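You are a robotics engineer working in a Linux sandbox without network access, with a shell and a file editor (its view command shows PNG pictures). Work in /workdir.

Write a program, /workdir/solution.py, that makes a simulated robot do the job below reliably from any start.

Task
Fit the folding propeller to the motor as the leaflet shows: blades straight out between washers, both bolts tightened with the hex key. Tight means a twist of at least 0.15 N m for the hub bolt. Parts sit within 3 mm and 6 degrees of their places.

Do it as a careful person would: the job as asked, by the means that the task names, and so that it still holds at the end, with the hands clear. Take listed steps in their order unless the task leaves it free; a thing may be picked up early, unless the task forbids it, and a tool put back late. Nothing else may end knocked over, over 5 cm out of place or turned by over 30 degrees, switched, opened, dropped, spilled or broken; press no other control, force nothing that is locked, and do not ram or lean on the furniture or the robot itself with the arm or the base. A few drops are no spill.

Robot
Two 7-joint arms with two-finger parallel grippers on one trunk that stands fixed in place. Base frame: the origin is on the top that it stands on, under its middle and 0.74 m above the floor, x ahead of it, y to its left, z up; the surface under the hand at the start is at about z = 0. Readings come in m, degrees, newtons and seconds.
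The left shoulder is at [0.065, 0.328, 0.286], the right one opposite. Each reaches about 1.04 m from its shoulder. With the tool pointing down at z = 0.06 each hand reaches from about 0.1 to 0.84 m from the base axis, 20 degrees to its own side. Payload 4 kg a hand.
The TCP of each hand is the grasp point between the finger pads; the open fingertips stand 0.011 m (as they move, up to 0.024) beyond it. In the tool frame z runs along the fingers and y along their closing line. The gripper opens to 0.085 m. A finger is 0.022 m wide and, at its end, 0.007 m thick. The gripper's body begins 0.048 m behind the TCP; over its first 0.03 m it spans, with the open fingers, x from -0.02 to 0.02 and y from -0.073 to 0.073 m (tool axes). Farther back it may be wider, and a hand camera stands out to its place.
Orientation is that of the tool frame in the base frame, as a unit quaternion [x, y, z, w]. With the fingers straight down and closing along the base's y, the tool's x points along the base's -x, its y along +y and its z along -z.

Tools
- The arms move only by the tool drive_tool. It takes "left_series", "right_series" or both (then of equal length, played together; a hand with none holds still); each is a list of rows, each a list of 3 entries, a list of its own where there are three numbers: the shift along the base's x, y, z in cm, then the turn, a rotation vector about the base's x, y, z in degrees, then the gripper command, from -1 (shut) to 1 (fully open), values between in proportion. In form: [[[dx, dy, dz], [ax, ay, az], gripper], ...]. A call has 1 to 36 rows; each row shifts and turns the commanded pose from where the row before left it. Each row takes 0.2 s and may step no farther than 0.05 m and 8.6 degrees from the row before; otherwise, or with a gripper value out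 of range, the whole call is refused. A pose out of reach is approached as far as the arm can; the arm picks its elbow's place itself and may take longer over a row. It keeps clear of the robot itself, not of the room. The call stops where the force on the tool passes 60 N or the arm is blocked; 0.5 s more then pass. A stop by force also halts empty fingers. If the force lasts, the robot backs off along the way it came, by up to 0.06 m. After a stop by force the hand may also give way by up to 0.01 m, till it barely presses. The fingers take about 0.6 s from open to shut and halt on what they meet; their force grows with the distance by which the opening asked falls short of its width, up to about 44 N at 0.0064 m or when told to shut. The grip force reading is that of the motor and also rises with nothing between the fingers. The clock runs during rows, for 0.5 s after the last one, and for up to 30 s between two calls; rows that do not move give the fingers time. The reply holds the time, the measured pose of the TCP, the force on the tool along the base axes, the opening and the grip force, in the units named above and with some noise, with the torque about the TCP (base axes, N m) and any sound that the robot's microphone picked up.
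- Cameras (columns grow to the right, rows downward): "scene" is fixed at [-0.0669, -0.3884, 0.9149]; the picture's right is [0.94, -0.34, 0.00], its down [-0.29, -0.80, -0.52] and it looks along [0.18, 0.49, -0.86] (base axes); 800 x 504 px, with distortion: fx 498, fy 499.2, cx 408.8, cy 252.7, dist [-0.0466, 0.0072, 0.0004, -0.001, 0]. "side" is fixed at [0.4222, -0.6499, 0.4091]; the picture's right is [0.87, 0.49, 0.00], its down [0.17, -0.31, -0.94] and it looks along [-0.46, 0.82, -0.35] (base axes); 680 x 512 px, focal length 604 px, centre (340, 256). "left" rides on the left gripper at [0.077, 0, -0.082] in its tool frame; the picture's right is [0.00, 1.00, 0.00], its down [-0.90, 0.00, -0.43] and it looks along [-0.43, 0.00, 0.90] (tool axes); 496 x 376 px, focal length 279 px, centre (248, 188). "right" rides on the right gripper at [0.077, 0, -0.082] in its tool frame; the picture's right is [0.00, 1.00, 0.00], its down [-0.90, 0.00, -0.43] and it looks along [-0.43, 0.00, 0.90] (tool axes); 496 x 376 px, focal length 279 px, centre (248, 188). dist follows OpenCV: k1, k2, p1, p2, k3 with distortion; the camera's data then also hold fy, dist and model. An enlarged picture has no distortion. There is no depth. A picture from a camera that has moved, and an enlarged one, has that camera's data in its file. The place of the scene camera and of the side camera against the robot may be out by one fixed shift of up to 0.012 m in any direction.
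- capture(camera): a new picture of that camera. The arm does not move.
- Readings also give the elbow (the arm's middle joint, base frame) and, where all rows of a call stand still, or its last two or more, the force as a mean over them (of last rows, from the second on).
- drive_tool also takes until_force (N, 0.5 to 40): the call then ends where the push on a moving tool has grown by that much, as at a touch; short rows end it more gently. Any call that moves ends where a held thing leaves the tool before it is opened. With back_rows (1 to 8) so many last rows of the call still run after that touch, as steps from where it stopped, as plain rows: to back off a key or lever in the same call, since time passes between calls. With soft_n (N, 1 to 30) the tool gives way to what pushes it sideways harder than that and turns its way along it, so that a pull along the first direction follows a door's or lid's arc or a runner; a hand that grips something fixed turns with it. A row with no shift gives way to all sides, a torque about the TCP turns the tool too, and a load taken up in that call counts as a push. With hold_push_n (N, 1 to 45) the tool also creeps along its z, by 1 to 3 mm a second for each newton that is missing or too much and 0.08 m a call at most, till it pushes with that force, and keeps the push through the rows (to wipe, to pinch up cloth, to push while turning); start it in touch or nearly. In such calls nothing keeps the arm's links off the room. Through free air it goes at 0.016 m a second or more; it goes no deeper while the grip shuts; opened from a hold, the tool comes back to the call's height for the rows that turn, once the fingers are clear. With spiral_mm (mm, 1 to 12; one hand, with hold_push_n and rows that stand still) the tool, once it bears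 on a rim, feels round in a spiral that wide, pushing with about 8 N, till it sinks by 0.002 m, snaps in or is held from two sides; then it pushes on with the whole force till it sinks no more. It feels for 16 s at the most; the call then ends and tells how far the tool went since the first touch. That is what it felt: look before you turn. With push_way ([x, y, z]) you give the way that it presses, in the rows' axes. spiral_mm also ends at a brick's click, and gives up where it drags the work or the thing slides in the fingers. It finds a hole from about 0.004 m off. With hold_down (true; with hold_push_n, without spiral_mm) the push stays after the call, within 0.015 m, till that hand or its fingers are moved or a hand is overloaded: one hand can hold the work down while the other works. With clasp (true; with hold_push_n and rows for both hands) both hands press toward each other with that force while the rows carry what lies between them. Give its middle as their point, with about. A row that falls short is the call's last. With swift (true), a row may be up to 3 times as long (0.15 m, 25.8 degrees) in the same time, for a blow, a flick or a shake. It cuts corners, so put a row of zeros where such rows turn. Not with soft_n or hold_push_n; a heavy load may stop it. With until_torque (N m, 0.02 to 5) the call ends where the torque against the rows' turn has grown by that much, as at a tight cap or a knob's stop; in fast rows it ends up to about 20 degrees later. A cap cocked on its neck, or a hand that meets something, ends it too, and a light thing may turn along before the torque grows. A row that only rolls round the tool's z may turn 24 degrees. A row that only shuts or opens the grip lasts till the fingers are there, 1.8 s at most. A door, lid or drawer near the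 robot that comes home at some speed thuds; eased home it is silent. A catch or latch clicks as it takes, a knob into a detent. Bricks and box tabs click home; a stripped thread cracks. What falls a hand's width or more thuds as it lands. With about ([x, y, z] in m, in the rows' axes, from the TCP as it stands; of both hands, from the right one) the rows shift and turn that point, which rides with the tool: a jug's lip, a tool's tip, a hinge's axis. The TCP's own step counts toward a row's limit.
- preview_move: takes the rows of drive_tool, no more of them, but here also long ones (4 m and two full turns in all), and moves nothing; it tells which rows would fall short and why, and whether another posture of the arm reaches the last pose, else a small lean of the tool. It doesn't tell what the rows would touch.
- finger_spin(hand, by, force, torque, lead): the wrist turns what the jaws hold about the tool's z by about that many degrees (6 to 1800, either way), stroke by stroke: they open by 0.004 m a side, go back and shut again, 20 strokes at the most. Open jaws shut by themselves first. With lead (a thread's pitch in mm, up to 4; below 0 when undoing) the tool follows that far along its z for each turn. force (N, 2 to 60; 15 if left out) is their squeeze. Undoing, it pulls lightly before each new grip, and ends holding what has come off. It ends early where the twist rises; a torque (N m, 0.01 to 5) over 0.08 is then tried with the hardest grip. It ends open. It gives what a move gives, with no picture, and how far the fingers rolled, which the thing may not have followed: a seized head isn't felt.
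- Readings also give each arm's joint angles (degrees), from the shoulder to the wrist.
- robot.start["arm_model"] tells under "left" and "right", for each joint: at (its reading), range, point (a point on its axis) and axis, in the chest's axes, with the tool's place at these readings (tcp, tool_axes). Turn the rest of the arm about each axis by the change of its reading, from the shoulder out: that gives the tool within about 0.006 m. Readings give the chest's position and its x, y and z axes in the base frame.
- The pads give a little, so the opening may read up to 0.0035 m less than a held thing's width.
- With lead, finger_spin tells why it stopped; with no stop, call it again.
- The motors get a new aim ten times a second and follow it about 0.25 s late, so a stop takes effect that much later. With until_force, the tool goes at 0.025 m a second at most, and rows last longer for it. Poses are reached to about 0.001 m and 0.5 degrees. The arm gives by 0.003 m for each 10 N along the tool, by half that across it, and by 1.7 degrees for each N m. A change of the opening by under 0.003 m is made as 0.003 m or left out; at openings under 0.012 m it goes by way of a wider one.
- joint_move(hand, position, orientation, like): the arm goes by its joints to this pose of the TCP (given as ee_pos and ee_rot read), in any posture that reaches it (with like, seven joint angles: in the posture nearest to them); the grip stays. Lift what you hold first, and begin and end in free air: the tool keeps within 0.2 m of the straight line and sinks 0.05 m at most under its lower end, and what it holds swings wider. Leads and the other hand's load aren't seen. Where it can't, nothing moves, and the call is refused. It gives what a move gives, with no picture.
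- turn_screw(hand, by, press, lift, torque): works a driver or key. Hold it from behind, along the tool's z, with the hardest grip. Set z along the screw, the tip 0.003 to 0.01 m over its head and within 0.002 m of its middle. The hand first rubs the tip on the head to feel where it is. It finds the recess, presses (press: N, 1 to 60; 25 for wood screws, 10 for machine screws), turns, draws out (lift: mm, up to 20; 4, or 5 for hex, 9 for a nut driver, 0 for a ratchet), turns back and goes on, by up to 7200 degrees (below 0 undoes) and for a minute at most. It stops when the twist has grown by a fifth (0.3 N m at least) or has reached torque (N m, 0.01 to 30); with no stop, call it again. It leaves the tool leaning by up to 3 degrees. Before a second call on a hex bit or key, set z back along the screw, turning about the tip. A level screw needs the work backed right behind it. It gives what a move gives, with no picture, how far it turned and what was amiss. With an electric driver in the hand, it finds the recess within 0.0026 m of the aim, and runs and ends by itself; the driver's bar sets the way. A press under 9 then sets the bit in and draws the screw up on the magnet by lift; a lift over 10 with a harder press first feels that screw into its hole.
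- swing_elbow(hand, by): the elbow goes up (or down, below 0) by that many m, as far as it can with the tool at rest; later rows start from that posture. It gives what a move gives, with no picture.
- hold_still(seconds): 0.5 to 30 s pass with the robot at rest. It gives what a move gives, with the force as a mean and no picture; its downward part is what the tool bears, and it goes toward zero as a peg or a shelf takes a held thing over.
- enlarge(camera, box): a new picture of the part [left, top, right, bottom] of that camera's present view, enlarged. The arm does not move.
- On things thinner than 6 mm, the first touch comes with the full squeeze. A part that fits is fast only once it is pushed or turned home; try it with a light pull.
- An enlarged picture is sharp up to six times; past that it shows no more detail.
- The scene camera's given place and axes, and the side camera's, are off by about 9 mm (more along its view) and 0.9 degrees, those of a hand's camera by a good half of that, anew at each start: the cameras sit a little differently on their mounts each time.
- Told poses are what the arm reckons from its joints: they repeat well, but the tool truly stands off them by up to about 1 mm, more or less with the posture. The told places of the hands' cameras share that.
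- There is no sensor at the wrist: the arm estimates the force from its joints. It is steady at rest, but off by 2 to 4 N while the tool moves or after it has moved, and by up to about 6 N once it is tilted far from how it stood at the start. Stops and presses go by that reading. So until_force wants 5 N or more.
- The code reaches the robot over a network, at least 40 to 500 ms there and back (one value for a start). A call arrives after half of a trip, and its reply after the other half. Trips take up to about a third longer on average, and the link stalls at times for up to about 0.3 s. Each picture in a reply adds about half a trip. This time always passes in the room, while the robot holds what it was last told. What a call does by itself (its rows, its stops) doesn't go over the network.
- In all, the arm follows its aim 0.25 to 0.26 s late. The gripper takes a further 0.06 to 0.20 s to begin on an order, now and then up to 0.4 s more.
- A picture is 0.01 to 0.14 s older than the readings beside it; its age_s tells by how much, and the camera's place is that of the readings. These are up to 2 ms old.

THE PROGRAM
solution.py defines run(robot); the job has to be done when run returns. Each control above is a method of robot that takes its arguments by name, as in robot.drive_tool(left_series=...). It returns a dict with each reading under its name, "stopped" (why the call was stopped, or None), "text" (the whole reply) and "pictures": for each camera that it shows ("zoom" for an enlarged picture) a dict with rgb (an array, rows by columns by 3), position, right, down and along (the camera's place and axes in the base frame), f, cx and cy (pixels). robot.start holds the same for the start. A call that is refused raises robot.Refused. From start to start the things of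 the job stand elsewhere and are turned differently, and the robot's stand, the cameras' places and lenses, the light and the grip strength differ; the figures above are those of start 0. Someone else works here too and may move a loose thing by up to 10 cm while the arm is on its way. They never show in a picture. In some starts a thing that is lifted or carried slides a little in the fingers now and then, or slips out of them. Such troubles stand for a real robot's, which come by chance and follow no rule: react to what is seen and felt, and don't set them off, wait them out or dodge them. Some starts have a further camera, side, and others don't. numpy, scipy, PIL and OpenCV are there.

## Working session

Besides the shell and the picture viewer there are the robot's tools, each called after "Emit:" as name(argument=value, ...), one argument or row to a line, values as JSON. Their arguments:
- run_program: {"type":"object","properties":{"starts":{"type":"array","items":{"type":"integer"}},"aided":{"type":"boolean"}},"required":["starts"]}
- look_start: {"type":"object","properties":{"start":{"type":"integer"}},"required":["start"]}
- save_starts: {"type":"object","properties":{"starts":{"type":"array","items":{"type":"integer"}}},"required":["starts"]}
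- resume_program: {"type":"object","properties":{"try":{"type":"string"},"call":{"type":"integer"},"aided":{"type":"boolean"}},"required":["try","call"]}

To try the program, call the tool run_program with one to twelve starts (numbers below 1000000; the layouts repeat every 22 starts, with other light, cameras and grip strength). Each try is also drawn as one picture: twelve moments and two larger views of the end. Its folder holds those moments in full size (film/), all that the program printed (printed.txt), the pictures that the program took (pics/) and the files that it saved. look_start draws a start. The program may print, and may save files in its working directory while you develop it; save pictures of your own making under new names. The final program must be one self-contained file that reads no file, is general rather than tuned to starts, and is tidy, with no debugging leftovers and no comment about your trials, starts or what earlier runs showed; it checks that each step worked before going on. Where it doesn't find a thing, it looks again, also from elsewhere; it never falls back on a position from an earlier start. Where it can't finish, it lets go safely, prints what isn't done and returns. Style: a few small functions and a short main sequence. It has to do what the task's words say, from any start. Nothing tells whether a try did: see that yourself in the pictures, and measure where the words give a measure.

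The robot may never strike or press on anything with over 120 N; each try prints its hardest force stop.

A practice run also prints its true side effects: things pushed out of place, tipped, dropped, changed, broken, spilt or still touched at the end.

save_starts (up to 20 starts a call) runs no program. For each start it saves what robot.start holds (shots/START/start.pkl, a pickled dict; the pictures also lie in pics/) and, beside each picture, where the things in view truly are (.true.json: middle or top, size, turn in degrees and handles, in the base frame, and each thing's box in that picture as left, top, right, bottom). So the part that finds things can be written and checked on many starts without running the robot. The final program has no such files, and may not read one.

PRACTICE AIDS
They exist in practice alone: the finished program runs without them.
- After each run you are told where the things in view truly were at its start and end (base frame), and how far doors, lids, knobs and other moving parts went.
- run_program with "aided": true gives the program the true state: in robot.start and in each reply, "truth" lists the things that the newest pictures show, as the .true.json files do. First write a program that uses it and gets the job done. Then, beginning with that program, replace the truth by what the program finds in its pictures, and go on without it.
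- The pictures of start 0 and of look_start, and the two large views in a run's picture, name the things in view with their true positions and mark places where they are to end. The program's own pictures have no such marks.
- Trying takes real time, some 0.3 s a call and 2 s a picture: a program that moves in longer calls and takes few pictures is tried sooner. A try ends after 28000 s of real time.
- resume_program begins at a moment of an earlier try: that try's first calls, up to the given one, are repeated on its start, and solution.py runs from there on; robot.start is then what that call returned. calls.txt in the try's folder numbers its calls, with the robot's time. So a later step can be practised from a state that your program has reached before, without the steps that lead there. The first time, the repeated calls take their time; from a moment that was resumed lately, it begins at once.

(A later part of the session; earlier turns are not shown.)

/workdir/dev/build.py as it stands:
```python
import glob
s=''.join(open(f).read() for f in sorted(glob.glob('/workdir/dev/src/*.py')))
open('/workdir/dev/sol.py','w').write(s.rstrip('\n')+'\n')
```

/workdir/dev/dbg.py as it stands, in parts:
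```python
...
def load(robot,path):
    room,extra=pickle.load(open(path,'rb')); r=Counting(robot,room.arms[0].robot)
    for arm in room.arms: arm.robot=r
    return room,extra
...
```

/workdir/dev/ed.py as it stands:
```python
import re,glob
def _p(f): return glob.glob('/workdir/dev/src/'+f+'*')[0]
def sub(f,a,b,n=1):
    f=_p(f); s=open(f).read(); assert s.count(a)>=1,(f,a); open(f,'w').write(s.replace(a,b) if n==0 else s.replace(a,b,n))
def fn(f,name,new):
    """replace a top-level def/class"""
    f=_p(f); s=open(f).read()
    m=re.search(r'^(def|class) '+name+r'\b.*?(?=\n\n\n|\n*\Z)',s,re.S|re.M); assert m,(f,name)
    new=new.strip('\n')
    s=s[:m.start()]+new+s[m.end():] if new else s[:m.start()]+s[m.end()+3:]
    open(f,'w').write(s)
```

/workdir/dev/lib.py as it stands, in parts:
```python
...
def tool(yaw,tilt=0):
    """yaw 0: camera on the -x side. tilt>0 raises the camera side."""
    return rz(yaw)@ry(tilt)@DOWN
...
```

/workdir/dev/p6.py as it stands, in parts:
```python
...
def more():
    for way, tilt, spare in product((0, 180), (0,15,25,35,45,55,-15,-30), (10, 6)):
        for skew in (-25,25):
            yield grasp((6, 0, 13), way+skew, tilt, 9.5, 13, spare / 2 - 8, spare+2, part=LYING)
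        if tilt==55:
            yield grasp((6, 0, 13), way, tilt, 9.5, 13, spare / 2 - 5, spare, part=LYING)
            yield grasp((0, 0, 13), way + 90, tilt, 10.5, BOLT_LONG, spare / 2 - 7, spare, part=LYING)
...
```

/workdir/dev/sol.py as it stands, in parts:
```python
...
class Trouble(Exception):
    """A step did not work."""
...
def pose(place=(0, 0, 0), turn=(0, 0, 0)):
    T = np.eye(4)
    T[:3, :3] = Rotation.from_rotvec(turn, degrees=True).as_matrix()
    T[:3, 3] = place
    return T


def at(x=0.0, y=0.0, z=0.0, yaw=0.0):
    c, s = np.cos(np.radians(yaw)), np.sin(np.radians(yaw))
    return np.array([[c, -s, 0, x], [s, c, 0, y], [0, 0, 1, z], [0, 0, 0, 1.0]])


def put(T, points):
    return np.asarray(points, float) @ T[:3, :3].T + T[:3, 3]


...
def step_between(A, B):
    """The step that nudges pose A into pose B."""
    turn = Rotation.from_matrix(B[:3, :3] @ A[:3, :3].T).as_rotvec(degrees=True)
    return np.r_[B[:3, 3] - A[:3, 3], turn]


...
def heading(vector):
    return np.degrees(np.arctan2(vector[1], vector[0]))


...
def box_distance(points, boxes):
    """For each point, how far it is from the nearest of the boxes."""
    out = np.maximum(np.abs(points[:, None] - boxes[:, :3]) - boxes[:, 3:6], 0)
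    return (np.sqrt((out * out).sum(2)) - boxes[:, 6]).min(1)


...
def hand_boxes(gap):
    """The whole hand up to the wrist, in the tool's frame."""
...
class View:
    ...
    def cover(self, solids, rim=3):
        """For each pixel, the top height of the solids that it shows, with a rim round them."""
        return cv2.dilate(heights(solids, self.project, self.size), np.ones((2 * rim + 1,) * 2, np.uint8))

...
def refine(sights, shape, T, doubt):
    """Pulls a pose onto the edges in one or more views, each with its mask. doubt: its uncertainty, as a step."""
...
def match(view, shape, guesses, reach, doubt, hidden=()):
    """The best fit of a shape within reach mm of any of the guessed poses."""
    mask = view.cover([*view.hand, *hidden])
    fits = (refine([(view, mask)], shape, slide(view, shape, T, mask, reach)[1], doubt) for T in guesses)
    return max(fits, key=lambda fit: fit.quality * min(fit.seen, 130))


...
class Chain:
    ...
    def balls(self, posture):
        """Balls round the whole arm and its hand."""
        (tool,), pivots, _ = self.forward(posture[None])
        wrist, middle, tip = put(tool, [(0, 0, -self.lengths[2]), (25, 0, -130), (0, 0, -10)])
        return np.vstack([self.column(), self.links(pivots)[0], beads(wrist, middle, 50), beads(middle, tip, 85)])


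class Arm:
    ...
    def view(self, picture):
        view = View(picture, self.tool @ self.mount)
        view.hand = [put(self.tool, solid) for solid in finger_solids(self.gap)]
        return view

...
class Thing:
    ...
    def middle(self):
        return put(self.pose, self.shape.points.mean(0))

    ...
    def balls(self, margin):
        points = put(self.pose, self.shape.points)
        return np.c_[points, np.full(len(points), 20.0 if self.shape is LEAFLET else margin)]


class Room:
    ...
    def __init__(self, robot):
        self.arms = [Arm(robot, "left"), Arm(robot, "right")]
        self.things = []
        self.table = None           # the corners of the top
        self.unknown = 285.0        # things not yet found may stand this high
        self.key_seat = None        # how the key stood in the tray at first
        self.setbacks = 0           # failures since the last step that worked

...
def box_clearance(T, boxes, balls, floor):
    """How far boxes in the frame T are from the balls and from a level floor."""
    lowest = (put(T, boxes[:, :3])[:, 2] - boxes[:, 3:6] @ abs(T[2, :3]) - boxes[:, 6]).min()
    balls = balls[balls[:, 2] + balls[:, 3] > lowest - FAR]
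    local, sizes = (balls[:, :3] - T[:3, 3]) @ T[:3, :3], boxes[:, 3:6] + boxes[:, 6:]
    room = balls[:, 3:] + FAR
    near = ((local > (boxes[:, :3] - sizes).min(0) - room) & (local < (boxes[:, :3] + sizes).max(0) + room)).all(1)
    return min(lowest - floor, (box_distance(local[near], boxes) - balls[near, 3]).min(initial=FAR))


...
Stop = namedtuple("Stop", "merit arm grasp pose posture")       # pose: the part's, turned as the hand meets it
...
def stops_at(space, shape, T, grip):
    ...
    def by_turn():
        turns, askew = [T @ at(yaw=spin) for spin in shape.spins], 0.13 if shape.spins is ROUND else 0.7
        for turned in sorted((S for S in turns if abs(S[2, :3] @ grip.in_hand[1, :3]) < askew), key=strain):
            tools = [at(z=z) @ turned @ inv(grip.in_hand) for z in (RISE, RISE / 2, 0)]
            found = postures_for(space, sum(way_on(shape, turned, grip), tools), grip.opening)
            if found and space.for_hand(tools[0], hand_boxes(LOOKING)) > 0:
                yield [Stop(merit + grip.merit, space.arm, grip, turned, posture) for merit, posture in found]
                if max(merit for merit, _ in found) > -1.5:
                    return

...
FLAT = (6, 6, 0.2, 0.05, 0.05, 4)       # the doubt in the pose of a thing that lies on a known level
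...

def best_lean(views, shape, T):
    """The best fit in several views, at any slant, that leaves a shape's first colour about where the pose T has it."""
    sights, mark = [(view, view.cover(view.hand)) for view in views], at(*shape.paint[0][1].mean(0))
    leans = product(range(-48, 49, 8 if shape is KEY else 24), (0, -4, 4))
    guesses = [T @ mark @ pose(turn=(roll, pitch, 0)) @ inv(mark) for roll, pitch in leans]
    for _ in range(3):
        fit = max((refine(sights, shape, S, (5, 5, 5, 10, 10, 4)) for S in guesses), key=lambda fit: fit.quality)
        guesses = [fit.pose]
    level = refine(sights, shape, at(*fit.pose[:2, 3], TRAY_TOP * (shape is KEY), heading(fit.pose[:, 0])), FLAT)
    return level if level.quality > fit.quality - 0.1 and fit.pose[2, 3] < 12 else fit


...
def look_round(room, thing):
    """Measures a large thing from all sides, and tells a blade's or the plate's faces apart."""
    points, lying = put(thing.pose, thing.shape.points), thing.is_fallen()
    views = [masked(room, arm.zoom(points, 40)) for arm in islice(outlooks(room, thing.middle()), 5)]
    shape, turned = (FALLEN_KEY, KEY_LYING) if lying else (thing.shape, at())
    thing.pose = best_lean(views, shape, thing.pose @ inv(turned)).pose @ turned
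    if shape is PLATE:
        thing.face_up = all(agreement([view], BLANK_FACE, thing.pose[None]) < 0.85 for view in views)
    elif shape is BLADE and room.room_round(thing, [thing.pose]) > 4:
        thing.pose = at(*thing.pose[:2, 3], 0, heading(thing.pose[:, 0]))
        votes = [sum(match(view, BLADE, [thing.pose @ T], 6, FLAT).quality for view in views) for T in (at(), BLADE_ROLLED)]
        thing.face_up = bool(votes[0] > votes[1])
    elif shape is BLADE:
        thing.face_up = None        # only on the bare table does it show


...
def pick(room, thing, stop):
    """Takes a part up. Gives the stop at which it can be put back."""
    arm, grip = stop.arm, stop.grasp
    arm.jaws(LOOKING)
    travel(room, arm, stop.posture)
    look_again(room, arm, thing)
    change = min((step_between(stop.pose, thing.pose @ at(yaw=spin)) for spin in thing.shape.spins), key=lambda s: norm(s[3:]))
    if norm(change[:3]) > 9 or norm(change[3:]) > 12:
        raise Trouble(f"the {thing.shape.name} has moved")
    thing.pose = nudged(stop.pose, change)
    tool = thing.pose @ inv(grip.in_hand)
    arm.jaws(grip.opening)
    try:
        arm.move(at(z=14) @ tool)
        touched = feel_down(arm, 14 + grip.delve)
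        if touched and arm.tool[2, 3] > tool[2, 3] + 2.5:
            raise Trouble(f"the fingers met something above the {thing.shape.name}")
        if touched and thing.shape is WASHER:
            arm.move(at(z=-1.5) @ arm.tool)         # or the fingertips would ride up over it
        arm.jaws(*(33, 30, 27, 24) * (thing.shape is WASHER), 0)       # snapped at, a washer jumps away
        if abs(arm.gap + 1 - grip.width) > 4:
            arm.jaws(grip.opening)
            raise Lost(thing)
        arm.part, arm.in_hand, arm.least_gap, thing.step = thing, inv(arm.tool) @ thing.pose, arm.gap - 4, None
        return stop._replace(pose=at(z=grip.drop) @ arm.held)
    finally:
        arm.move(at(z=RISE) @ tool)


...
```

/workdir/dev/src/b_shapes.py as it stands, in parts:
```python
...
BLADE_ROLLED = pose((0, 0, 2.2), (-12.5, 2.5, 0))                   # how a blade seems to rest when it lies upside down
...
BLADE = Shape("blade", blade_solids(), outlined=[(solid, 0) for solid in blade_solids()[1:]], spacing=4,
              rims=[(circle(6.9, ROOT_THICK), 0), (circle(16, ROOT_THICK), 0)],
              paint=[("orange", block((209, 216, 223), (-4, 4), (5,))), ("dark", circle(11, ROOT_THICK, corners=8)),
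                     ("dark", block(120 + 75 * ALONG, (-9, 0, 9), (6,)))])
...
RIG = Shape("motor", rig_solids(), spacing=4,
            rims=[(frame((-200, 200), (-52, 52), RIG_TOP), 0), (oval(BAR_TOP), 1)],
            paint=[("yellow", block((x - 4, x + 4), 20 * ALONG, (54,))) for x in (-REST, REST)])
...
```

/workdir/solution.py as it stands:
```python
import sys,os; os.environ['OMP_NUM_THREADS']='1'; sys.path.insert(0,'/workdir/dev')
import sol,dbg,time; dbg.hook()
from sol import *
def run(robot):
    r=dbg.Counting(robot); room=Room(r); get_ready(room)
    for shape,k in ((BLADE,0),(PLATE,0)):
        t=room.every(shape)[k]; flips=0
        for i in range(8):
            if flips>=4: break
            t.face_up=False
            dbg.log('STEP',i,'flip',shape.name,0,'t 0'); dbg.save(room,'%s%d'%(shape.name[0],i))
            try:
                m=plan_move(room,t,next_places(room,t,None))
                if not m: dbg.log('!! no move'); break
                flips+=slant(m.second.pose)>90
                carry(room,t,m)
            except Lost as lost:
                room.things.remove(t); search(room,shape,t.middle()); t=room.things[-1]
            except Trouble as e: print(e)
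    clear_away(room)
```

```bash
cd /workdir/dev; cp -r src src_bak7; cat > e_tmp.py <<'EOF'
from ed import *
sub('g_', '''        votes = [sum(match(view, BLADE, [thing.pose @ T], 6, FLAT).quality for view in views) for T in (at(), BLADE_ROLLED)]
        thing.face_up = bool(votes[0] > votes[1])
''', '''        fits = [leaning_fit(views, BLADE, thing.pose @ T) for T in (at(), BLADE_ROLLED)]
        thing.face_up = bool(np.mean([fit.pose[2, 1] for fit in fits]) > BLADE_ROLLED[2, 1] / 3)
''')
sub('g_', '''def best_lean(views, shape, T):
    """The best fit in several views, at any slant, that leaves a shape's first colour about where the pose T has it."""
    sights, mark = [(view, view.cover(view.hand)) for view in views], at(*shape.paint[0][1].mean(0))
''', '''def joint_fit(views, shape, T, doubt=(5, 5, 5, 10, 10, 4)):
    return refine([(view, view.cover(view.hand)) for view in views], shape, T, doubt)


def best_lean(views, shape, T):
    """The best fit in several views, at any slant, that leaves a shape's first colour about where the pose T has it."""
    mark = at(*shape.paint[0][1].mean(0))
''')
sub('g_', 'refine(sights, shape, S, (5, 5, 5, 10, 10, 4))', 'joint_fit(views, shape, S)')
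sub('g_', 'level = refine(sights, shape, at(', 'level = joint_fit(views, shape, at(')
sub('g_', 'leaning_fit(', 'joint_fit(')
EOF
python3 e_tmp.py; grep -n "BLADE_ROLLED\|BLANK_FACE" src/b_shapes.py; python3 build.py; python3 -c "
from sol import *
print(np.degrees(np.arcsin(BLADE_ROLLED[2,1])))"; grep -n "def cover" -A14 src/c_pictures.py; grep -n -B3 -A3 "met something" ../runs/058_start9/trace.txt | cut -c1-170 | head -50
```

```text
75:BLADE_ROLLED = pose((0, 0, 2.2), (-12.5, 2.5, 0))                   # how a blade seems to rest when it lies upside down
108:BLANK_FACE = Shape("underside", paint=[("red", block(12 * ALONG, 3.5 * ALONG, (PLATE_THICK,)))])     # where the plate says TOP
-12.495957046826447
47:    def cover(self, solids, rim=3):
48-        """For each pixel, the top height of the solids that it shows, with a rim round them."""
49-        return cv2.dilate(heights(solids, self.project, self.size), np.ones((2 * rim + 1,) * 2, np.uint8))
50-
51-    def shows(self, points, mask):
52-        """Which points are in the picture and not under something in the mask."""
53-        pixels = self.project(points)
54-        inside = ((pixels > 3) & (pixels < self.size - 4)).all(-1)
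55-        column, row = np.moveaxis(np.where(inside[..., None], pixels, 0).astype(int), -1, 0)
56-        return inside & (mask[row, column] <= np.maximum(points[..., 2], 0))
57-
58-
59-def along_loop(view, T, loop, polarity):
60-    """Rows of point, outward direction in the picture and polarity, every few pixels round a loop."""
61-    pixels = view.project(put(T, loop)).clip(-3000, 3000)
85-[260]  pick clamp plate r m-6.5 t50 yaw157 at [322.  -5.   0.] w 34 46.0
86-[268]    #30 look_again clamp plate q0.84 n232 [ 1.4  0.8 -0.2  0.   0.  -1.2] TRUE-seen [0.5 0.2 0.2] yaw -0.3 tilt 0.0
87-[270]    feel True short 5.4 F [-0. -1. -1.] 
88:[271] !! in pick : the fingers met something above the clamp plate
89-[271] STEP 1 flip clamp plate 0 t 0
90-[271]  pick clamp plate r m-5.5 t50 yaw155 at [324.  -4.  -0.] w 34 46.0
91-[273]    #31 look_again clamp plate q0.84 n233 [-0.2  0.3 -0.2  0.   0.   0. ] TRUE-seen [ 0.7 -0.1  0.3] yaw -0.4 tilt 0.0
92-[275]    feel True short 5.1 F [ 1.  0. -1.] 
93:[276] !! in pick : the fingers met something above the clamp plate
94-[276] STEP 2 flip clamp plate 0 t 0
95-[276]  pick clamp plate r m-5.7 t50 yaw155 at [323.  -4.  -0.] w 34 46.0
96-[278]    #32 look_again clamp plate q0.87 n232 [ 0.3 -0.1 -0.1  0.   0.  -0.1] TRUE-seen [0.4 0.  0.5] yaw -0.2 tilt 0.0
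97-[280]    feel True short 6.2 F [ 0.  2. -3.] 
98:[281] !! in pick : the fingers met something above the clamp plate
99-[281] STEP 3 flip clamp plate 0 t 0
100-[281]  pick clamp plate r m-5.5 t50 yaw155 at [324.  -4.  -0.] w 34 46.0
101-[283]    #33 look_again clamp plate q0.96 n232 [-0.1 -0.  -0.1  0.   0.  -0. ] TRUE-seen [0.4 0.  0.6] yaw -0.2 tilt 0.0
102-[285]    feel True short 5.2 F [-1. -2. -1.] 
103:[286] !! in pick : the fingers met something above the clamp plate
```

```bash
cd /workdir/dev; sed -n 60,125p ../runs/058_start9/trace.txt | cut -c1-150 | sed -n '18,26p;44,66p'; grep -n "def hand_boxes" -B22 -A22 src/b_shapes.py | head -90; ls ../runs/058_start9/; sed -n 268,274p ../runs/058_start9/calls.txt | cut -c1-300
```

```text
[226]  set r m-8.1 t-57 yaw-145 at [ 169. -625.  219.]
[238]    feel False short 0.3 F [ 1.  2. -2.] z 218.5
[244] !! in set_down : a blade is lost
[244] search blade [ 144. -642.  130.]
[250]    #28 fallen blade 2 [ 280. -526.   -0.] slant 0.0
[260]    #29 round blade 5 face False slant 0 TRUE-seen [ 0.5 -0.3 -5.3] yaw -0.4 tilt 168.0
[260] found [ 220. -600.    6.] slant 0 TRUE-seen [ 0.5 -0.3 -5.3] yaw -0.4 tilt 168.0
[260] STEP 0 flip clamp plate 0 t 0
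[260]  pick clamp plate r m-6.5 t50 yaw157 at [322.  -5.   0.] w 34 46.0
[286] !! in pick : the fingers met something above the clamp plate
114-
115-LYING = {BOLT: BOLT_LYING, KEY: KEY_LYING}      # things that are used upright
116-COUNT = {RIG: 1, TRAY: 1, KEY: 1, LEAFLET: 1, BLADE: 2, PLATE: 1, WASHER: 4, BOLT: 2}
117-MARKS = {       # what shows, from close by, where the seats on a thing are
118-    PLATE: PLATE,
119-    RIG: Shape("posts", rims=[(circle(4.7, POST_TOP, x), -1) for x in (-POST, POST)]),
120-    TRAY: Shape("bores", rims=[(circle(3.7, SLEEVE_TOP, *T[:2, 3]), -1) for T in SLEEVES] + [(circle(4.1, TUBE_TOP), -1)])}
121-
122-
123-def finger_reach(gap):
124-    """How far the fingertips stand beyond the TCP."""
125-    return np.interp(gap, (0, 21, 30, 42.4, 64.5, 85.3), (24, 24, 23.5, 22.3, 18, 11))
126-
127-
128-def finger_solids(gap):
129-    """Pads, finger backs and lower links, in the tool's frame."""
130-    g, tip = gap / 2, finger_reach(gap)
131-    sizes = [(11, 6.5, 38, 0), (8, 13, 45, 6), (14, 31, 62, 39)]
132-    return [block((-x, x), (side * g, side * (g + thick)), (tip - back, tip - front))
133-            for x, thick, back, front in sizes for side in (-1, 1)]
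134-
135-
136:def hand_boxes(gap):
137-    """The whole hand up to the wrist, in the tool's frame."""
138-    tip, wide = finger_reach(gap), 61 + 0.14 * gap
139-    waist = (gap / 2 + 31 + wide) / 2
140-    body = [block((-19, 19), (-waist, waist), (tip - 76, tip - 60)), block((-8, 8), (-wide, wide), (-92, tip - 74)),
141-            block((-19, 19), (-42, 42), (-100, -48)), block((-53, -30), (-16, 16), (-120, -81)),
142-            block((37, 97), (-14, 14), (-118, -82)), block((30, 79), (-44, 44), (-168, -134))]
143-    tubes = [(0, 0, -195, 0, 0, 65, 38), (0, 0, -295, 0, 0, 15, 46)]
144-    return np.vstack([bounds(finger_solids(gap) + body), tubes])
145-
146-
147-def pad_marks(gap):
148-    """The light flanks of both pads, as the hand's camera sees them."""
149-    tip = finger_reach(gap) - 3.8
150-    flanks = [block((11,), (s * (gap / 2 + 1.37), s * (gap / 2 + 6.38)), (tip - 33.8, tip)) for s in (-1, 1)]
151-    return Shape("fingers", rims=[(flank[[0, 1, 3, 2]], 0) for flank in flanks])
152-
153-
154-MAST = np.vstack([beads((0, 0, -10), (0, 0, 15), 50), beads((0, 0, 50), (0, 0, 80), 42),
155-                  beads((-110, -18, 100), (55, -18, 100), 15), beads((-110, 18, 100), (55, 18, 100), 15),
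156-                  beads((-10, 0, 110), (-170, 0, 730), 23), beads((-170, 0, 730), (-170, 0, 850), 25),
157-                  beads((-130, -60, 880), (-130, 60, 880), 90)])
158-
calls.txt
dbg
film
film.png
pics
printed.txt
solution.py
state_b0.pkl
state_b1.pkl
state_b2.pkl
state_b3.pkl
state_b4.pkl
state_b5.pkl
state_c0.pkl
state_c1.pkl
state_c2.pkl
state_c3.pkl
trace.txt
268 597.9 s enlarge
269 599.7 s drive_tool
270 602.6 s drive_tool
271 604.4 s drive_tool
272 606.0 s joint_move
273 606.3 s enlarge
274 608.1 s drive_tool
```

```bash
cd /workdir/dev; cat ov.py; python3 ov.py 058_start9 30 33; grep -h "feel True" ../runs/056_start2/trace.txt | head -12; grep -h "feel" ../runs/05[78]*/trace.txt | grep -v " z " | awk '{print $3,$5,$6,$7,$8,$9,$10}' | sort | uniq -c | sort -rn | head -20
```

```text
import sys,glob,lib
run=glob.glob('/workdir/runs/'+sys.argv[1])[0]
fs=[glob.glob(run+'/dbg/%03d_*.jpg'%int(n))[0] for n in sys.argv[2:]]
lib.mont(fs,3 if len(fs)>4 else 2,size=(660,500))
[336]    feel True short 7.1 F [-1. -0.  1.] z 74.0
[339]    feel True short 8.6 F [-1.  0.  1.] z 88.5
[344]    feel True short 6.7 F [ 0. -1.  1.] z 87.5
[361]    feel True short 3.0 F [-0. -2.  1.] z 81.6
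[369]    feel True short 3.1 F [-1. -3.  1.] z 80.4
[377]    feel True short 3.0 F [-0.  1.  1.] z 79.1
[381]    feel True short 3.1 F [ 1. -0.  2.] z 78.6
[399]    feel True short 6.8 F [ 0. -0.  1.] z 73.8
[402]    feel True short 9.3 F [0. 0. 1.] z 89.2
[407]    feel True short 6.5 F [-2. -2.  1.] z 87.9
[432]    feel True short 3.1 F [-1. -1.  2.] z 83.0
[496]    feel True short 3.0 F [-1.  1. -0.] z 79.8
      1 True 6.2 F [ 0. 2. -3.]
      1 True 5.4 F [-0. -1. -1.] 
      1 True 5.2 F [-1. -2. -1.] 
      1 True 5.1 F [ 1. 0. -1.]
      1 False 0.6 F [1. 1. 2.] 
      1 False 0.5 F [ 0. -2. 2.]
      1 False 0.4 F [-2. 0. 3.] 
      1 False 0.4 F [ 1. -2. 3.]
      1 False 0.3 F [1. 2. 1.] 
      1 False 0.3 F [0. 1. 0.] 
      1 False 0.3 F [-3. 2. 2.] 
      1 False 0.3 F [-1. -1. 1.] 
      1 False 0.3 F [-0. 1. 2.] 
      1 False 0.3 F [ 2. -2. 3.]
      1 False 0.2 F [-4. -1. 1.] 
      1 False 0.2 F [-3. -1. 1.] 
      1 False 0.2 F [-1. 0. -2.] 
      1 False 0.2 F [ 1. -2. -0.]
      1 False 0.2 F [ 0. 1. -2.]
      1 False 0.1 F [-2. 2. 0.] 
```

View /tmp/a.png

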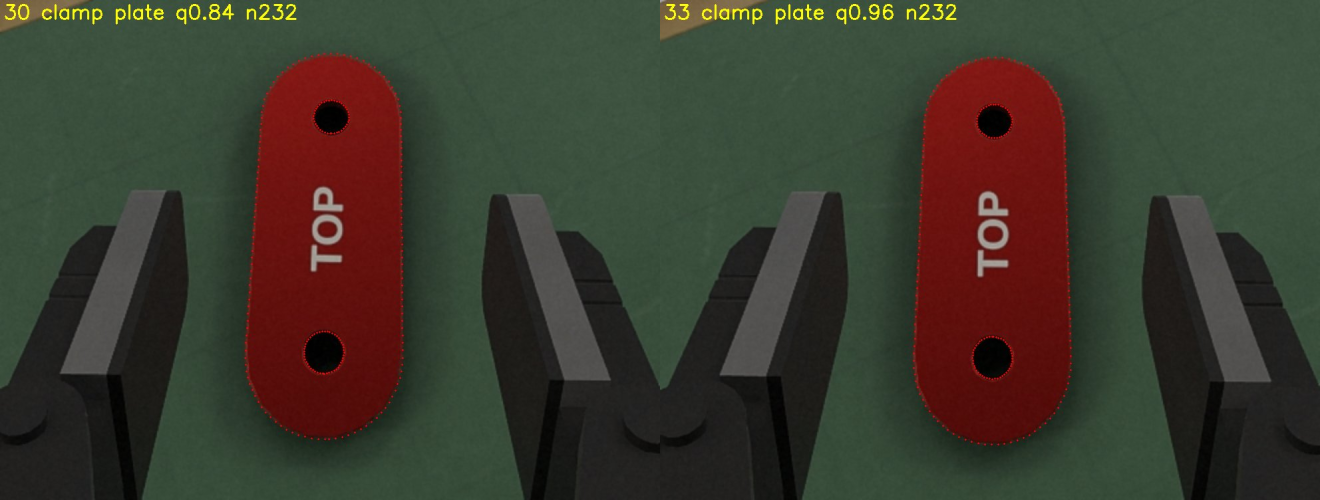

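```bash
cd /workdir/dev; ls ../runs/058_start9/film; tail -n 12 ../runs/058_start9/printed.txt | cut -c1-400; cat > o10.py <<'EOF'
import pickle,sol,dbg
from sol import *
room,_=pickle.load(open('../runs/058_start9/state_c3.pkl','rb'))
for t in room.things: print(t.shape.name,t.middle().round(),round(heading(t.pose[:,0])))
arm=room.arms[1]; print(arm.tool.round(2),arm.joints)
T=at(z=-55)@arm.tool
boxes=hand_boxes(46)
for t in room.things:
    b=t.balls(0); local=(b[:,:3]-T[:3,3])@T[:3,:3]
    print(t.shape.name,(box_distance(local,boxes)-b[:,3]).min().round(1))
print((put(T, boxes[:, :3])[:, 2] - boxes[:, 3:6] @ abs(T[2, :3]) - boxes[:, 6]).round(1))
EOF
python3 o10.py
```

```text
00_0s.png
01_28s.png
02_65s.png
03_95s.png
04_128s.png
05_160s.png
06_212s.png
07_268s.png
08_337s.png
09_420s.png
10_519s.png
11_640s.png
the fingers met something above the clamp plate
the fingers met something above the clamp plate
the fingers met something above the clamp plate
the fingers met something above the clamp plate
motor [ 196. -201.   21.] -90
tray [219. 150.   6.] -180
hex key [145. 150. 100.] -90
blade [ 192. -467.    6.] -169
clamp plate [323.  -4.   4.] -25
leaflet [-143. -291.  100.] -178
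washer [248. 175.  16.] -179
washer [248. 125.  16.] -180
washer [295. 175.  16.] 180
washer [295. 126.  16.] -180
bolt [205. 175.  17.] 180
bolt [205. 125.  17.] -180
blade [ 220. -600.    6.] -129
[[  0.59  -0.42   0.69 295.1 ]
 [ -0.27  -0.91  -0.32   9.1 ]
 [  0.76   0.    -0.65  85.2 ]
 [  0.     0.     0.     1.  ]] [ 100.9   48.5   20.4  108.9   40.9   51.8 -142.9]
motor 1.3
tray 39.5
hex key 13.8
blade 398.0
clamp plate 6.1
leaflet 218.3
washer 84.0
washer 45.3
washer 83.2
washer 38.4
bolt 100.8
bolt 56.8
blade 474.6
[  7.8   7.9  14.   14.1  30.6  30.8  40.4  57.8  46.6  42.  111.4 139.5  76.1 165. ]
```

```bash
cd /workdir/dev; cat >> o10.py <<'EOF'
b=room.the(RIG).balls(0); local=(b[:,:3]-T[:3,3])@T[:3,:3]
for i,bx in enumerate(boxes):
    d=box_distance(local,boxes[i:i+1]); j=d.argmin(); print(i,d[j].round(1),b[j,:3].round(),local[j].round())
EOF
python3 o10.py | tail -14; sed -n 1,113p src/b_shapes.py
```

```text
0 62.5 [246.  -2.   7.] [-44.  30. -15.]
1 31.4 [246. -10.   7.] [-41.  37. -13.]
2 64.1 [246.  -2.   7.] [-44.  30. -15.]
3 32.4 [246. -17.   7.] [-39.  44. -10.]
4 61.1 [246.  -2.   7.] [-44.  30. -15.]
5 16.1 [220. -22.  47.] [-23.  60. -52.]
6 1.3 [220. -22.  50.] [-20.  60. -55.]
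7 5.2 [216. -31.  60.] [-13.  70. -61.]
8 11.3 [220. -15.  54.] [-19.  53. -59.]
9 44.1 [216. -15.  54.] [-22.  55. -63.]
10 70.4 [216. -17.  60.] [-17.  57. -66.]
11 83.8 [216. -17.  60.] [-17.  57. -66.]
12 49.4 [216. -17.  60.] [-17.  57. -66.]
13 155.9 [168. -17.  60.] [-45.  77. -99.]
# ---------------------------------------------------------------- shapes

POST = 27.0         # from the motor's axis to each post
REST = 177.0        # from the motor's axis to each blade rest
BAR_TOP, POST_TOP, RIG_TOP = 52.0, 70.3, 8.0
TRAY_TOP, SLEEVE_TOP, TUBE_TOP = 5.0, 12.5, 45.0
WASHER_THICK, ROOT_THICK, PLATE_THICK = 2.5, 10.0, 8.0
SHANK, BOLT_LONG, PITCH = 12.0, 20.0, 1.25
BLADE_LONG, KEY_LONG = 234.5, 122.0
PEGS = [at(x, y, 15.0) for x in (-103, -150) for y in (-25, 25)]     # in the tray's frame
SLEEVES = [at(-60, y, TRAY_TOP) for y in (-25, 25)]
HOLES = [at(x, 0, 1) for x in (POST, -POST)]                         # in the clamp plate's frame


class Shape:
    """A rigid thing, as convex solids, and the edges and colours by which a picture shows it.

    rims: closed edges, each with 1 if it is brighter inside, -1 if darker, 0 if either.
    outlined: the solids whose silhouette counts as an edge too, each with the same kind of number.
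    paint: pairs of a colour and points that show it. A search begins from the first colour.
    spins: the turns about z that leave the thing looking the same.
    """

    def __init__(self, name, solids=(), rims=(), outlined=(), paint=(), spins=(0,), spacing=3.0):
        self.name, self.solids, self.rims, self.outlined = name, solids, rims, outlined
        self.paint, self.spins = paint, spins
        self.boxes = bounds(solids) if solids else None
        self.points = np.vstack([skin(s, spacing) for s in solids]) if solids else None

    def placed(self, T):
        return [put(T, s) for s in self.solids]


def blade_solids():
    """The root ring, then the airfoil between stations of x, half chord, half thickness, twist and height."""
    stations = [(13, 10.7, 3, 0, 6), (35, 12.1, 2.7, 7, 6), (60, 20, 2.5, 17, 6.3), (90, 22, 2.2, 15, 6),
                (130, 20, 1.9, 11, 5.3), (170, 16.6, 1.5, 8, 4.6), (207, 12.2, 1.2, 4, 4.2),
                (227.5, 8, 1, 3, 4), (234.5, 3.3, 0.8, 3, 4)]
    cuts = [put(pose((x, 0, z), (twist, 0, 0)), circle(1, 0, corners=12)[:, ::-1] * (0, chord, thick))
            for x, chord, thick, twist, z in stations]
    return [rod(16, 0, ROOT_THICK)] + [np.vstack(pair) for pair in zip(cuts, cuts[1:])]


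def rig_solids():
    """The base plate, the motor with its bar and posts, and the blade rests with their lips."""
    motor = [block((-200, 200), (-52, 52), (RIG_TOP - 1, RIG_TOP)), rod(46, RIG_TOP, 42),
             block((-8, 8), (-54, 54), (RIG_TOP, 30))]
    bar = [prism(oval(BAR_TOP), 42)] + [rod(6.5, BAR_TOP, POST_TOP, x) for x in (-POST, POST)]
    rests = [block((x - 8, x + 8), (-26, 26), (RIG_TOP, 54)) for x in (-REST, REST)]
    lips = [block((x - 8, x + 8), (y - 2, y + 2), (54, 60)) for x in (-REST, REST) for y in (-24, 24)]
    return motor + bar + rests + lips


def tray_solids():
    """The base plate, the key's tube, the washers' pegs and the bolts' sleeves."""
    pegs = [rod(6.5, TRAY_TOP, 18, *T[:2, 3]) for T in PEGS]
    sleeves = [rod(6.5, TRAY_TOP, SLEEVE_TOP, *T[:2, 3]) for T in SLEEVES]
    return [block((-180, 30), (-51.8, 51.8), (TRAY_TOP - 1, TRAY_TOP)), rod(6.5, TRAY_TOP, TUBE_TOP)] + pegs + sleeves


def frame(xs, ys, z):
    return block(xs, ys, (z,))[[0, 1, 3, 2]]


def leaflet_face(heights, ys):
    return np.array([(0.7 * z, y, z) for z in heights for y in ys], float)


ROUND = tuple(range(0, 360, 15))
BOLT_SOLIDS = [rod(6.5, SHANK, BOLT_LONG), np.vstack([rod(3.7, 1.8, SHANK), circle(2.2, 0)])]
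KEY_SOLIDS = [rounded(block((-35, 35), (-4, 4), (KEY_LONG - 13, KEY_LONG - 5)), 5), prism(circle(3.46, KEY_LONG - 18, corners=6), 0)]
ALONG = np.linspace(-1, 1, 9)
BOLT_LYING = pose((-BOLT_LONG / 2, 0, 6.5), (0, 90, 0))             # on its side, the head toward +x
BOLT_TIPPED = pose((-9.6, 0, 3.1), (0, 74.5, 0))                    # the same, with the tip on the ground
BLADE_ROLLED = pose((0, 0, 2.2), (-12.5, 2.5, 0))                   # how a blade seems to rest when it lies upside down
KEY_LYING = pose((-85, 0, 3.0), (0, 87, 0)) @ at(yaw=90)            # the same, with the handle flat

WASHER = Shape("washer", [rod(15, 0, WASHER_THICK)], spins=ROUND,
               rims=[(circle(15, WASHER_THICK), 1), (circle(7, WASHER_THICK), -1)],
               paint=[("light", circle(11, WASHER_THICK)), ("shade", circle(18, 0))])
BLADE = Shape("blade", blade_solids(), outlined=[(solid, 0) for solid in blade_solids()[1:]], spacing=4,
              rims=[(circle(6.9, ROOT_THICK), 0), (circle(16, ROOT_THICK), 0)],
              paint=[("orange", block((209, 216, 223), (-4, 4), (5,))), ("dark", circle(11, ROOT_THICK, corners=8)),
                     ("dark", block(120 + 75 * ALONG, (-9, 0, 9), (6,)))])
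PLATE = Shape("clamp plate", [prism(oval(PLATE_THICK), 0)], spins=(0, 180),
              rims=[(oval(PLATE_THICK), 0)] + [(circle(4.3, PLATE_THICK, x), 0) for x in (-POST, POST)],
              paint=[("red", block(34 * ALONG, (-10, 10), (PLATE_THICK,))), ("red", block((-39, 39), (-3, 3), (PLATE_THICK,)))])
BOLT = Shape("bolt", BOLT_SOLIDS, outlined=[(solid, 1) for solid in BOLT_SOLIDS], spins=ROUND, spacing=2,
             rims=[(circle(6.45, BOLT_LONG), 0)],
             paint=[("light", np.vstack([block((0,), (-4, 0, 4), (14, 16, 18)), block((0,), (-2, 0, 2), (3, 6, 9))])),
                    ("shade", np.vstack([block((0,), (-8.5, 8.5), (13, 16, 19)), block((0,), (-6, 6), (3, 6, 9))]))])
KEY = Shape("hex key", KEY_SOLIDS, outlined=list(zip(KEY_SOLIDS, (0, -1))), spins=(0, 180),
            paint=[("blue", block(35 * ALONG, (-4, 4), (KEY_LONG - 3,)))])
RIG = Shape("motor", rig_solids(), spacing=4,
            rims=[(frame((-200, 200), (-52, 52), RIG_TOP), 0), (oval(BAR_TOP), 1)],
            paint=[("yellow", block((x - 4, x + 4), 20 * ALONG, (54,))) for x in (-REST, REST)])
TRAY = Shape("tray", tray_solids(), rims=[(frame((-180, 30), (-51.8, 51.8), TRAY_TOP), 0)],
             paint=[("blue", block((-3, 3), (-3, 3), (TRAY_TOP + KEY_LONG - 3,))),
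                    ("grey", block(-95 + 75 * ALONG, (-44, 0, 44), (TRAY_TOP,))),
                    ("green", block(-95 + 75 * ALONG, (-58, 58), (0,))),
                    ("grey", block((-176,), 8 * ALONG, (TRAY_TOP,))), ("green", block((-186,), 8 * ALONG, (0,)))])
LEAFLET = Shape("leaflet", [np.vstack([leaflet_face((0, 265), (-210, 210)), block((185,), (-210, 210), (0,))])], spacing=20,
                paint=[("grey", leaflet_face((3, 10, 25, 50), np.linspace(-206, 206, 22))),
                       ("grey", leaflet_face((4, 10, 20, 40, 70, 100), (-206, -190, 190, 206))),
                       ("green", block((-4, -12, -30), np.linspace(-206, 206, 22), (0,))),
                       ("green", block((-2, 3), (-260, -230, -214, 214, 230, 260), (0,)))])

BLANK_FACE = Shape("underside", paint=[("red", block(12 * ALONG, 3.5 * ALONG, (PLATE_THICK,)))])     # where the plate says TOP
HEAD = Shape("bolt head", rims=[(circle(6.4, 0), 1)])
HELD_KEY = Shape("held key", KEY_SOLIDS, outlined=KEY.outlined + [(prism(circle(3.46, 5, corners=6), 0), -1)] * 3)  # tip weighs most
FALLEN_KEY = Shape("fallen key", KEY.placed(KEY_LYING), outlined=list(zip(KEY.placed(KEY_LYING), (0, -1))),
                   paint=[("blue", put(KEY_LYING, block(35 * ALONG, (6,), (KEY_LONG - 13, KEY_LONG - 5)))),
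                          ("dark", put(KEY_LYING, block((0,), (0,), 50 + 45 * ALONG)))])
```

View /workdir/runs/058_start9/film/11_640s.png

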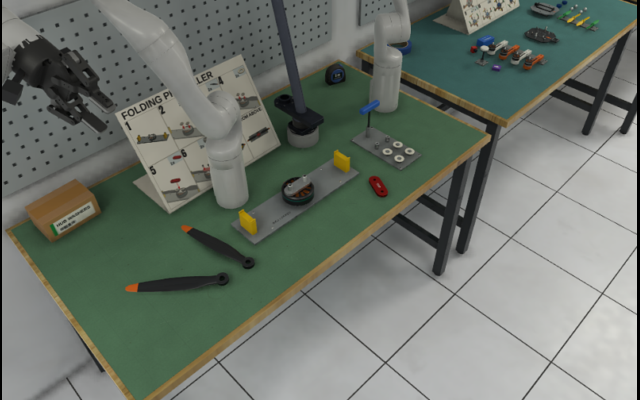

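```bash
cd /workdir/dev; cat > e_tmp.py <<'EOF'
from ed import *
sub('e_', '''    """How far boxes in the frame T are from the balls and from a level floor."""''',
 '''    """How far boxes in the frame T are from the balls and from a level floor. A gap to the floor is sure, and counts more."""''')
sub('e_', "return min(lowest - floor, (box", "return min(max(lowest - floor, 5 * (lowest - floor)), (box")
sub('e_', '''        self.setbacks = 0 ''', '''        self.blocked = []           # tool poses that a hand has failed to get to
        self.setbacks = 0 ''')
sub('h_', '''            raise Trouble(f"the fingers met''', '''            room.blocked.append(tool)
            raise Trouble(f"the fingers met''')
sub('h_', 'the fingers met something above', 'the hand met something above')
sub('f_', '''                yield [Stop(merit + grip.merit, space.arm, grip, turned, posture) for merit, posture in found]
                if max(merit for merit, _ in found) > -1.5:
''', '''                shunned = 6 * sum(norm(step_between(tools[-1], S)) < 15 for S in space.room.blocked)
                yield [Stop(merit + grip.merit - shunned, space.arm, grip, turned, posture) for merit, posture in found]
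                if max(merit for merit, _ in found) - shunned > -1.5:
''')
EOF
python3 e_tmp.py; python3 build.py; cat full.py; cd ..; cp dev/full.py solution.py
```

```text
import sys,os; os.environ['OMP_NUM_THREADS']='1'; sys.path.insert(0,'/workdir/dev')
import sol,dbg,time; dbg.hook()
def run(robot):
    r=dbg.Counting(robot); sol.run(r); print('calls',r.n,'time',r.t,'cpu %.0f'%time.process_time())
```

Emit:
run_program(
  starts=[1,7,8,10,11,12],
  aided=true,
)

```text
start 1: the program ran to its end; ended at 1607 s after 761 calls; force stops 0; side effects: none; picture: runs/059_start1/film.png
truly, at the start (base frame, m): propeller blade middle [0.184, -0.017, 0.007], turned 163.0 degrees; nylon washer middle [0.245, 0.575, 0.016], turned 90.0 degrees; nylon washer middle [0.198, 0.575, 0.016], turned 90.0 degrees; propeller blade middle [0.203, -0.157, 0.007], turned -12.0 degrees; nylon washer middle [0.245, 0.625, 0.016], turned 90.0 degrees; nylon washer middle [0.198, 0.625, 0.016], turned 90.0 degrees; clamp plate middle [0.262, 0.17, 0.004], turned -158.0 degrees; hub bolt middle [0.137, 0.566, 0.012], turned 32.0 degrees; hub bolt middle [0.158, 0.605, 0.012], turned -40.0 degrees; t-handle hex key middle [0.095, 0.6, 0.066], turned 90.0 degrees; tape measure middle [-0.22, 0.77, 0.033], turned 73.0 degrees
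truly, at the end (base frame, m): propeller blade middle [0.147, 0.386, 0.061], turned 89.0 degrees; nylon washer middle [0.145, 0.223, 0.053], turned -57.0 degrees; nylon washer middle [0.146, 0.276, 0.053], turned 47.0 degrees; propeller blade middle [0.144, 0.114, 0.061], turned -91.0 degrees; nylon washer middle [0.144, 0.222, 0.065], turned -83.0 degrees; nylon washer middle [0.145, 0.277, 0.065], turned 112.0 degrees; clamp plate middle [0.145, 0.25, 0.07], turned -90.0 degrees; hub bolt middle [0.145, 0.277, 0.072], turned -29.0 degrees; hub bolt middle [0.145, 0.223, 0.072], turned 139.0 degrees
calls 761 time 1607.0 cpu 141

start 7: the program ran to its end; ended at 1592 s after 773 calls; force stops 0; side effects: none; picture: runs/059_start7/film.png
truly, at the start (base frame, m): propeller blade middle [0.176, -0.504, 0.007], turned -148.0 degrees; nylon washer middle [0.245, 0.075, 0.016], turned 90.0 degrees; nylon washer middle [0.198, 0.075, 0.016], turned 90.0 degrees; propeller blade middle [0.097, -0.687, 0.007], turned -177.0 degrees; nylon washer middle [0.245, 0.125, 0.016], turned 90.0 degrees; nylon washer middle [0.198, 0.125, 0.016], turned 90.0 degrees; clamp plate middle [0.063, -0.21, 0.004], turned -107.0 degrees; hub bolt middle [0.155, 0.075, 0.015], turned 90.0 degrees; hub bolt middle [0.139, 0.126, 0.012], turned 37.0 degrees
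truly, at the end (base frame, m): propeller blade middle [0.143, -0.386, 0.061], turned -91.0 degrees; nylon washer middle [0.144, -0.223, 0.053], turned -57.0 degrees; nylon washer middle [0.145, -0.277, 0.053], turned 120.0 degrees; propeller blade middle [0.145, -0.114, 0.061], turned 90.0 degrees; nylon washer middle [0.145, -0.224, 0.065], turned 41.0 degrees; nylon washer middle [0.145, -0.277, 0.065], turned 137.0 degrees; clamp plate middle [0.145, -0.25, 0.07], turned -90.0 degrees; hub bolt middle [0.145, -0.223, 0.072], turned -153.0 degrees; hub bolt middle [0.145, -0.277, 0.072], turned -88.0 degrees
calls 773 time 1591.4 cpu 95

start 8: the program ran to its end; ended at 2651 s after 1157 calls; force stops 0; side effects: none; picture: runs/059_start8/film.png
truly, at the start (base frame, m): propeller blade middle [0.176, -0.569, 0.007], turned 177.0 degrees; nylon washer middle [0.295, 0.075, 0.016], turned 90.0 degrees; nylon washer middle [0.249, 0.075, 0.016], turned 90.0 degrees; propeller blade middle [0.226, -0.736, 0.007], turned -50.0 degrees; nylon washer middle [0.295, 0.125, 0.016], turned 90.0 degrees; nylon washer middle [0.248, 0.125, 0.016], turned 90.0 degrees; clamp plate middle [0.314, -0.44, 0.004], turned -15.0 degrees; hub bolt middle [0.205, 0.075, 0.015], turned 90.0 degrees; hub bolt middle [0.184, 0.12, 0.012], turned 23.0 degrees
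truly, at the end (base frame, m): propeller blade middle [0.196, -0.386, 0.061], turned -89.0 degrees; nylon washer middle [0.195, -0.223, 0.053], turned 179.0 degrees; nylon washer middle [0.195, -0.277, 0.053], turned 39.0 degrees; propeller blade middle [0.194, -0.114, 0.061], turned 91.0 degrees; nylon washer middle [0.195, -0.223, 0.065], turned -164.0 degrees; nylon washer middle [0.195, -0.277, 0.065], turned -119.0 degrees; clamp plate middle [0.194, -0.25, 0.07], turned -90.0 degrees; hub bolt middle [0.195, -0.223, 0.072], turned 148.0 degrees; hub bolt middle [0.195, -0.277, 0.072], turned 17.0 degrees
Trying again: the clamp plate does not go onto its seat.
Trying again: the bolt has moved.
calls 1157 time 2651.2 cpu 130

start 10: the program ran to its end; ended at 1851 s after 854 calls; force stops 0; side effects: none; picture: runs/059_start10/film.png
truly, at the start (base frame, m): propeller blade middle [0.146, 0.569, 0.007], turned 2.0 degrees; nylon washer middle [0.055, -0.075, 0.016], turned -90.0 degrees; nylon washer middle [0.102, -0.075, 0.016], turned -90.0 degrees; propeller blade middle [0.157, 0.712, 0.007], turned 21.0 degrees; nylon washer middle [0.055, -0.125, 0.016], turned -90.0 degrees; nylon washer middle [0.102, -0.125, 0.016], turned -90.0 degrees; clamp plate middle [0.121, -0.232, 0.004], turned 165.0 degrees; hub bolt middle [0.145, -0.075, 0.015], turned -90.0 degrees; hub bolt middle [0.145, -0.125, 0.015], turned -90.0 degrees; t-handle hex key middle [0.205, -0.1, 0.066], turned -90.0 degrees; leaflet middle [0.451, 0.159, 0.133], turned -86.0 degrees; washer carton middle [0.545, 0.755, 0.035], turned -86.0 degrees
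truly, at the end (base frame, m): propeller blade middle [0.154, 0.386, 0.061], turned 90.0 degrees; nylon washer middle [0.155, 0.222, 0.053], turned -140.0 degrees; nylon washer middle [0.155, 0.277, 0.053], turned -55.0 degrees; propeller blade middle [0.155, 0.114, 0.061], turned -90.0 degrees; nylon washer middle [0.155, 0.223, 0.065], turned 104.0 degrees; nylon washer middle [0.155, 0.277, 0.065], turned 117.0 degrees; clamp plate middle [0.155, 0.25, 0.07], turned 90.0 degrees; hub bolt middle [0.155, 0.223, 0.072], turned -9.0 degrees; hub bolt middle [0.155, 0.277, 0.072], turned 11.0 degrees
calls 854 time 1851.2 cpu 93

start 11: the program ran to its end; ended at 1080 s after 507 calls; force stops 0; side effects: none; picture: runs/059_start11/film.png
truly, at the start (base frame, m): propeller blade middle [0.234, 0.07, 0.007], turned 5.0 degrees; nylon washer middle [0.055, -0.575, 0.016], turned -90.0 degrees; nylon washer middle [0.102, -0.575, 0.016], turned -90.0 degrees; propeller blade middle [0.22, 0.236, 0.007], turned 48.0 degrees; nylon washer middle [0.055, -0.625, 0.016], turned -90.0 degrees; nylon washer middle [0.102, -0.625, 0.016], turned -90.0 degrees; clamp plate middle [0.051, -0.1, 0.004], turned -8.0 degrees; hub bolt middle [0.169, -0.566, 0.012], turned 40.0 degrees; hub bolt middle [0.145, -0.625, 0.015], turned -90.0 degrees; t-handle hex key middle [0.205, -0.6, 0.066], turned -90.0 degrees; leaflet middle [0.397, -0.249, 0.133], turned -90.0 degrees; washer carton middle [0.545, 0.255, 0.035], turned -86.0 degrees
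truly, at the end (base frame, m): propeller blade middle [0.154, -0.386, 0.061], turned -90.0 degrees; nylon washer middle [0.155, -0.223, 0.053], turned 60.0 degrees; nylon washer middle [0.156, -0.277, 0.053], turned 42.0 degrees; propeller blade middle [0.156, -0.114, 0.061], turned 90.0 degrees; nylon washer middle [0.155, -0.223, 0.065], turned 73.0 degrees; nylon washer middle [0.155, -0.277, 0.065], turned 44.0 degrees; clamp plate middle [0.155, -0.25, 0.07], turned 90.0 degrees; hub bolt middle [0.155, -0.277, 0.072], turned -74.0 degrees; hub bolt middle [0.155, -0.223, 0.072], turned 12.0 degrees; t-handle hex key middle [0.205, -0.601, 0.066], turned -90.0 degrees
calls 507 time 1080.2 cpu 65

start 12: the program ran to its end; ended at 4088 s after 2265 calls; force stops 0; side effects: none; picture: runs/059_start12/film.png
truly, at the start (base frame, m): propeller blade middle [0.136, -0.569, 0.007], turned -176.0 degrees; nylon washer middle [0.245, 0.075, 0.016], turned 90.0 degrees; nylon washer middle [0.198, 0.075, 0.016], turned 90.0 degrees; propeller blade middle [0.004, -0.683, 0.007], turned -171.0 degrees; nylon washer middle [0.245, 0.125, 0.016], turned 90.0 degrees; nylon washer middle [0.198, 0.125, 0.016], turned 90.0 degrees; clamp plate middle [0.251, -0.201, 0.004], turned 96.0 degrees; hub bolt middle [0.155, 0.075, 0.015], turned 90.0 degrees; hub bolt middle [0.142, 0.123, 0.012], turned 73.0 degrees
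truly, at the end (base frame, m): propeller blade middle [0.145, -0.387, 0.061], turned -90.0 degrees; nylon washer middle [0.145, -0.276, 0.053], turned -176.0 degrees; nylon washer middle [0.145, -0.223, 0.065], turned 120.0 degrees; propeller blade middle [0.145, -0.113, 0.061], turned 90.0 degrees; nylon washer middle [0.144, -0.277, 0.065], turned -89.0 degrees; nylon washer middle [0.144, -0.223, 0.053], turned -98.0 degrees; clamp plate middle [0.144, -0.25, 0.07], turned 90.0 degrees; hub bolt middle [0.145, -0.223, 0.072], turned -164.0 degrees; hub bolt middle [0.145, -0.277, 0.072], turned 37.0 degrees
Trying again: the hand met something above the hex key.
calls 2265 time 4087.8 cpu 734
```

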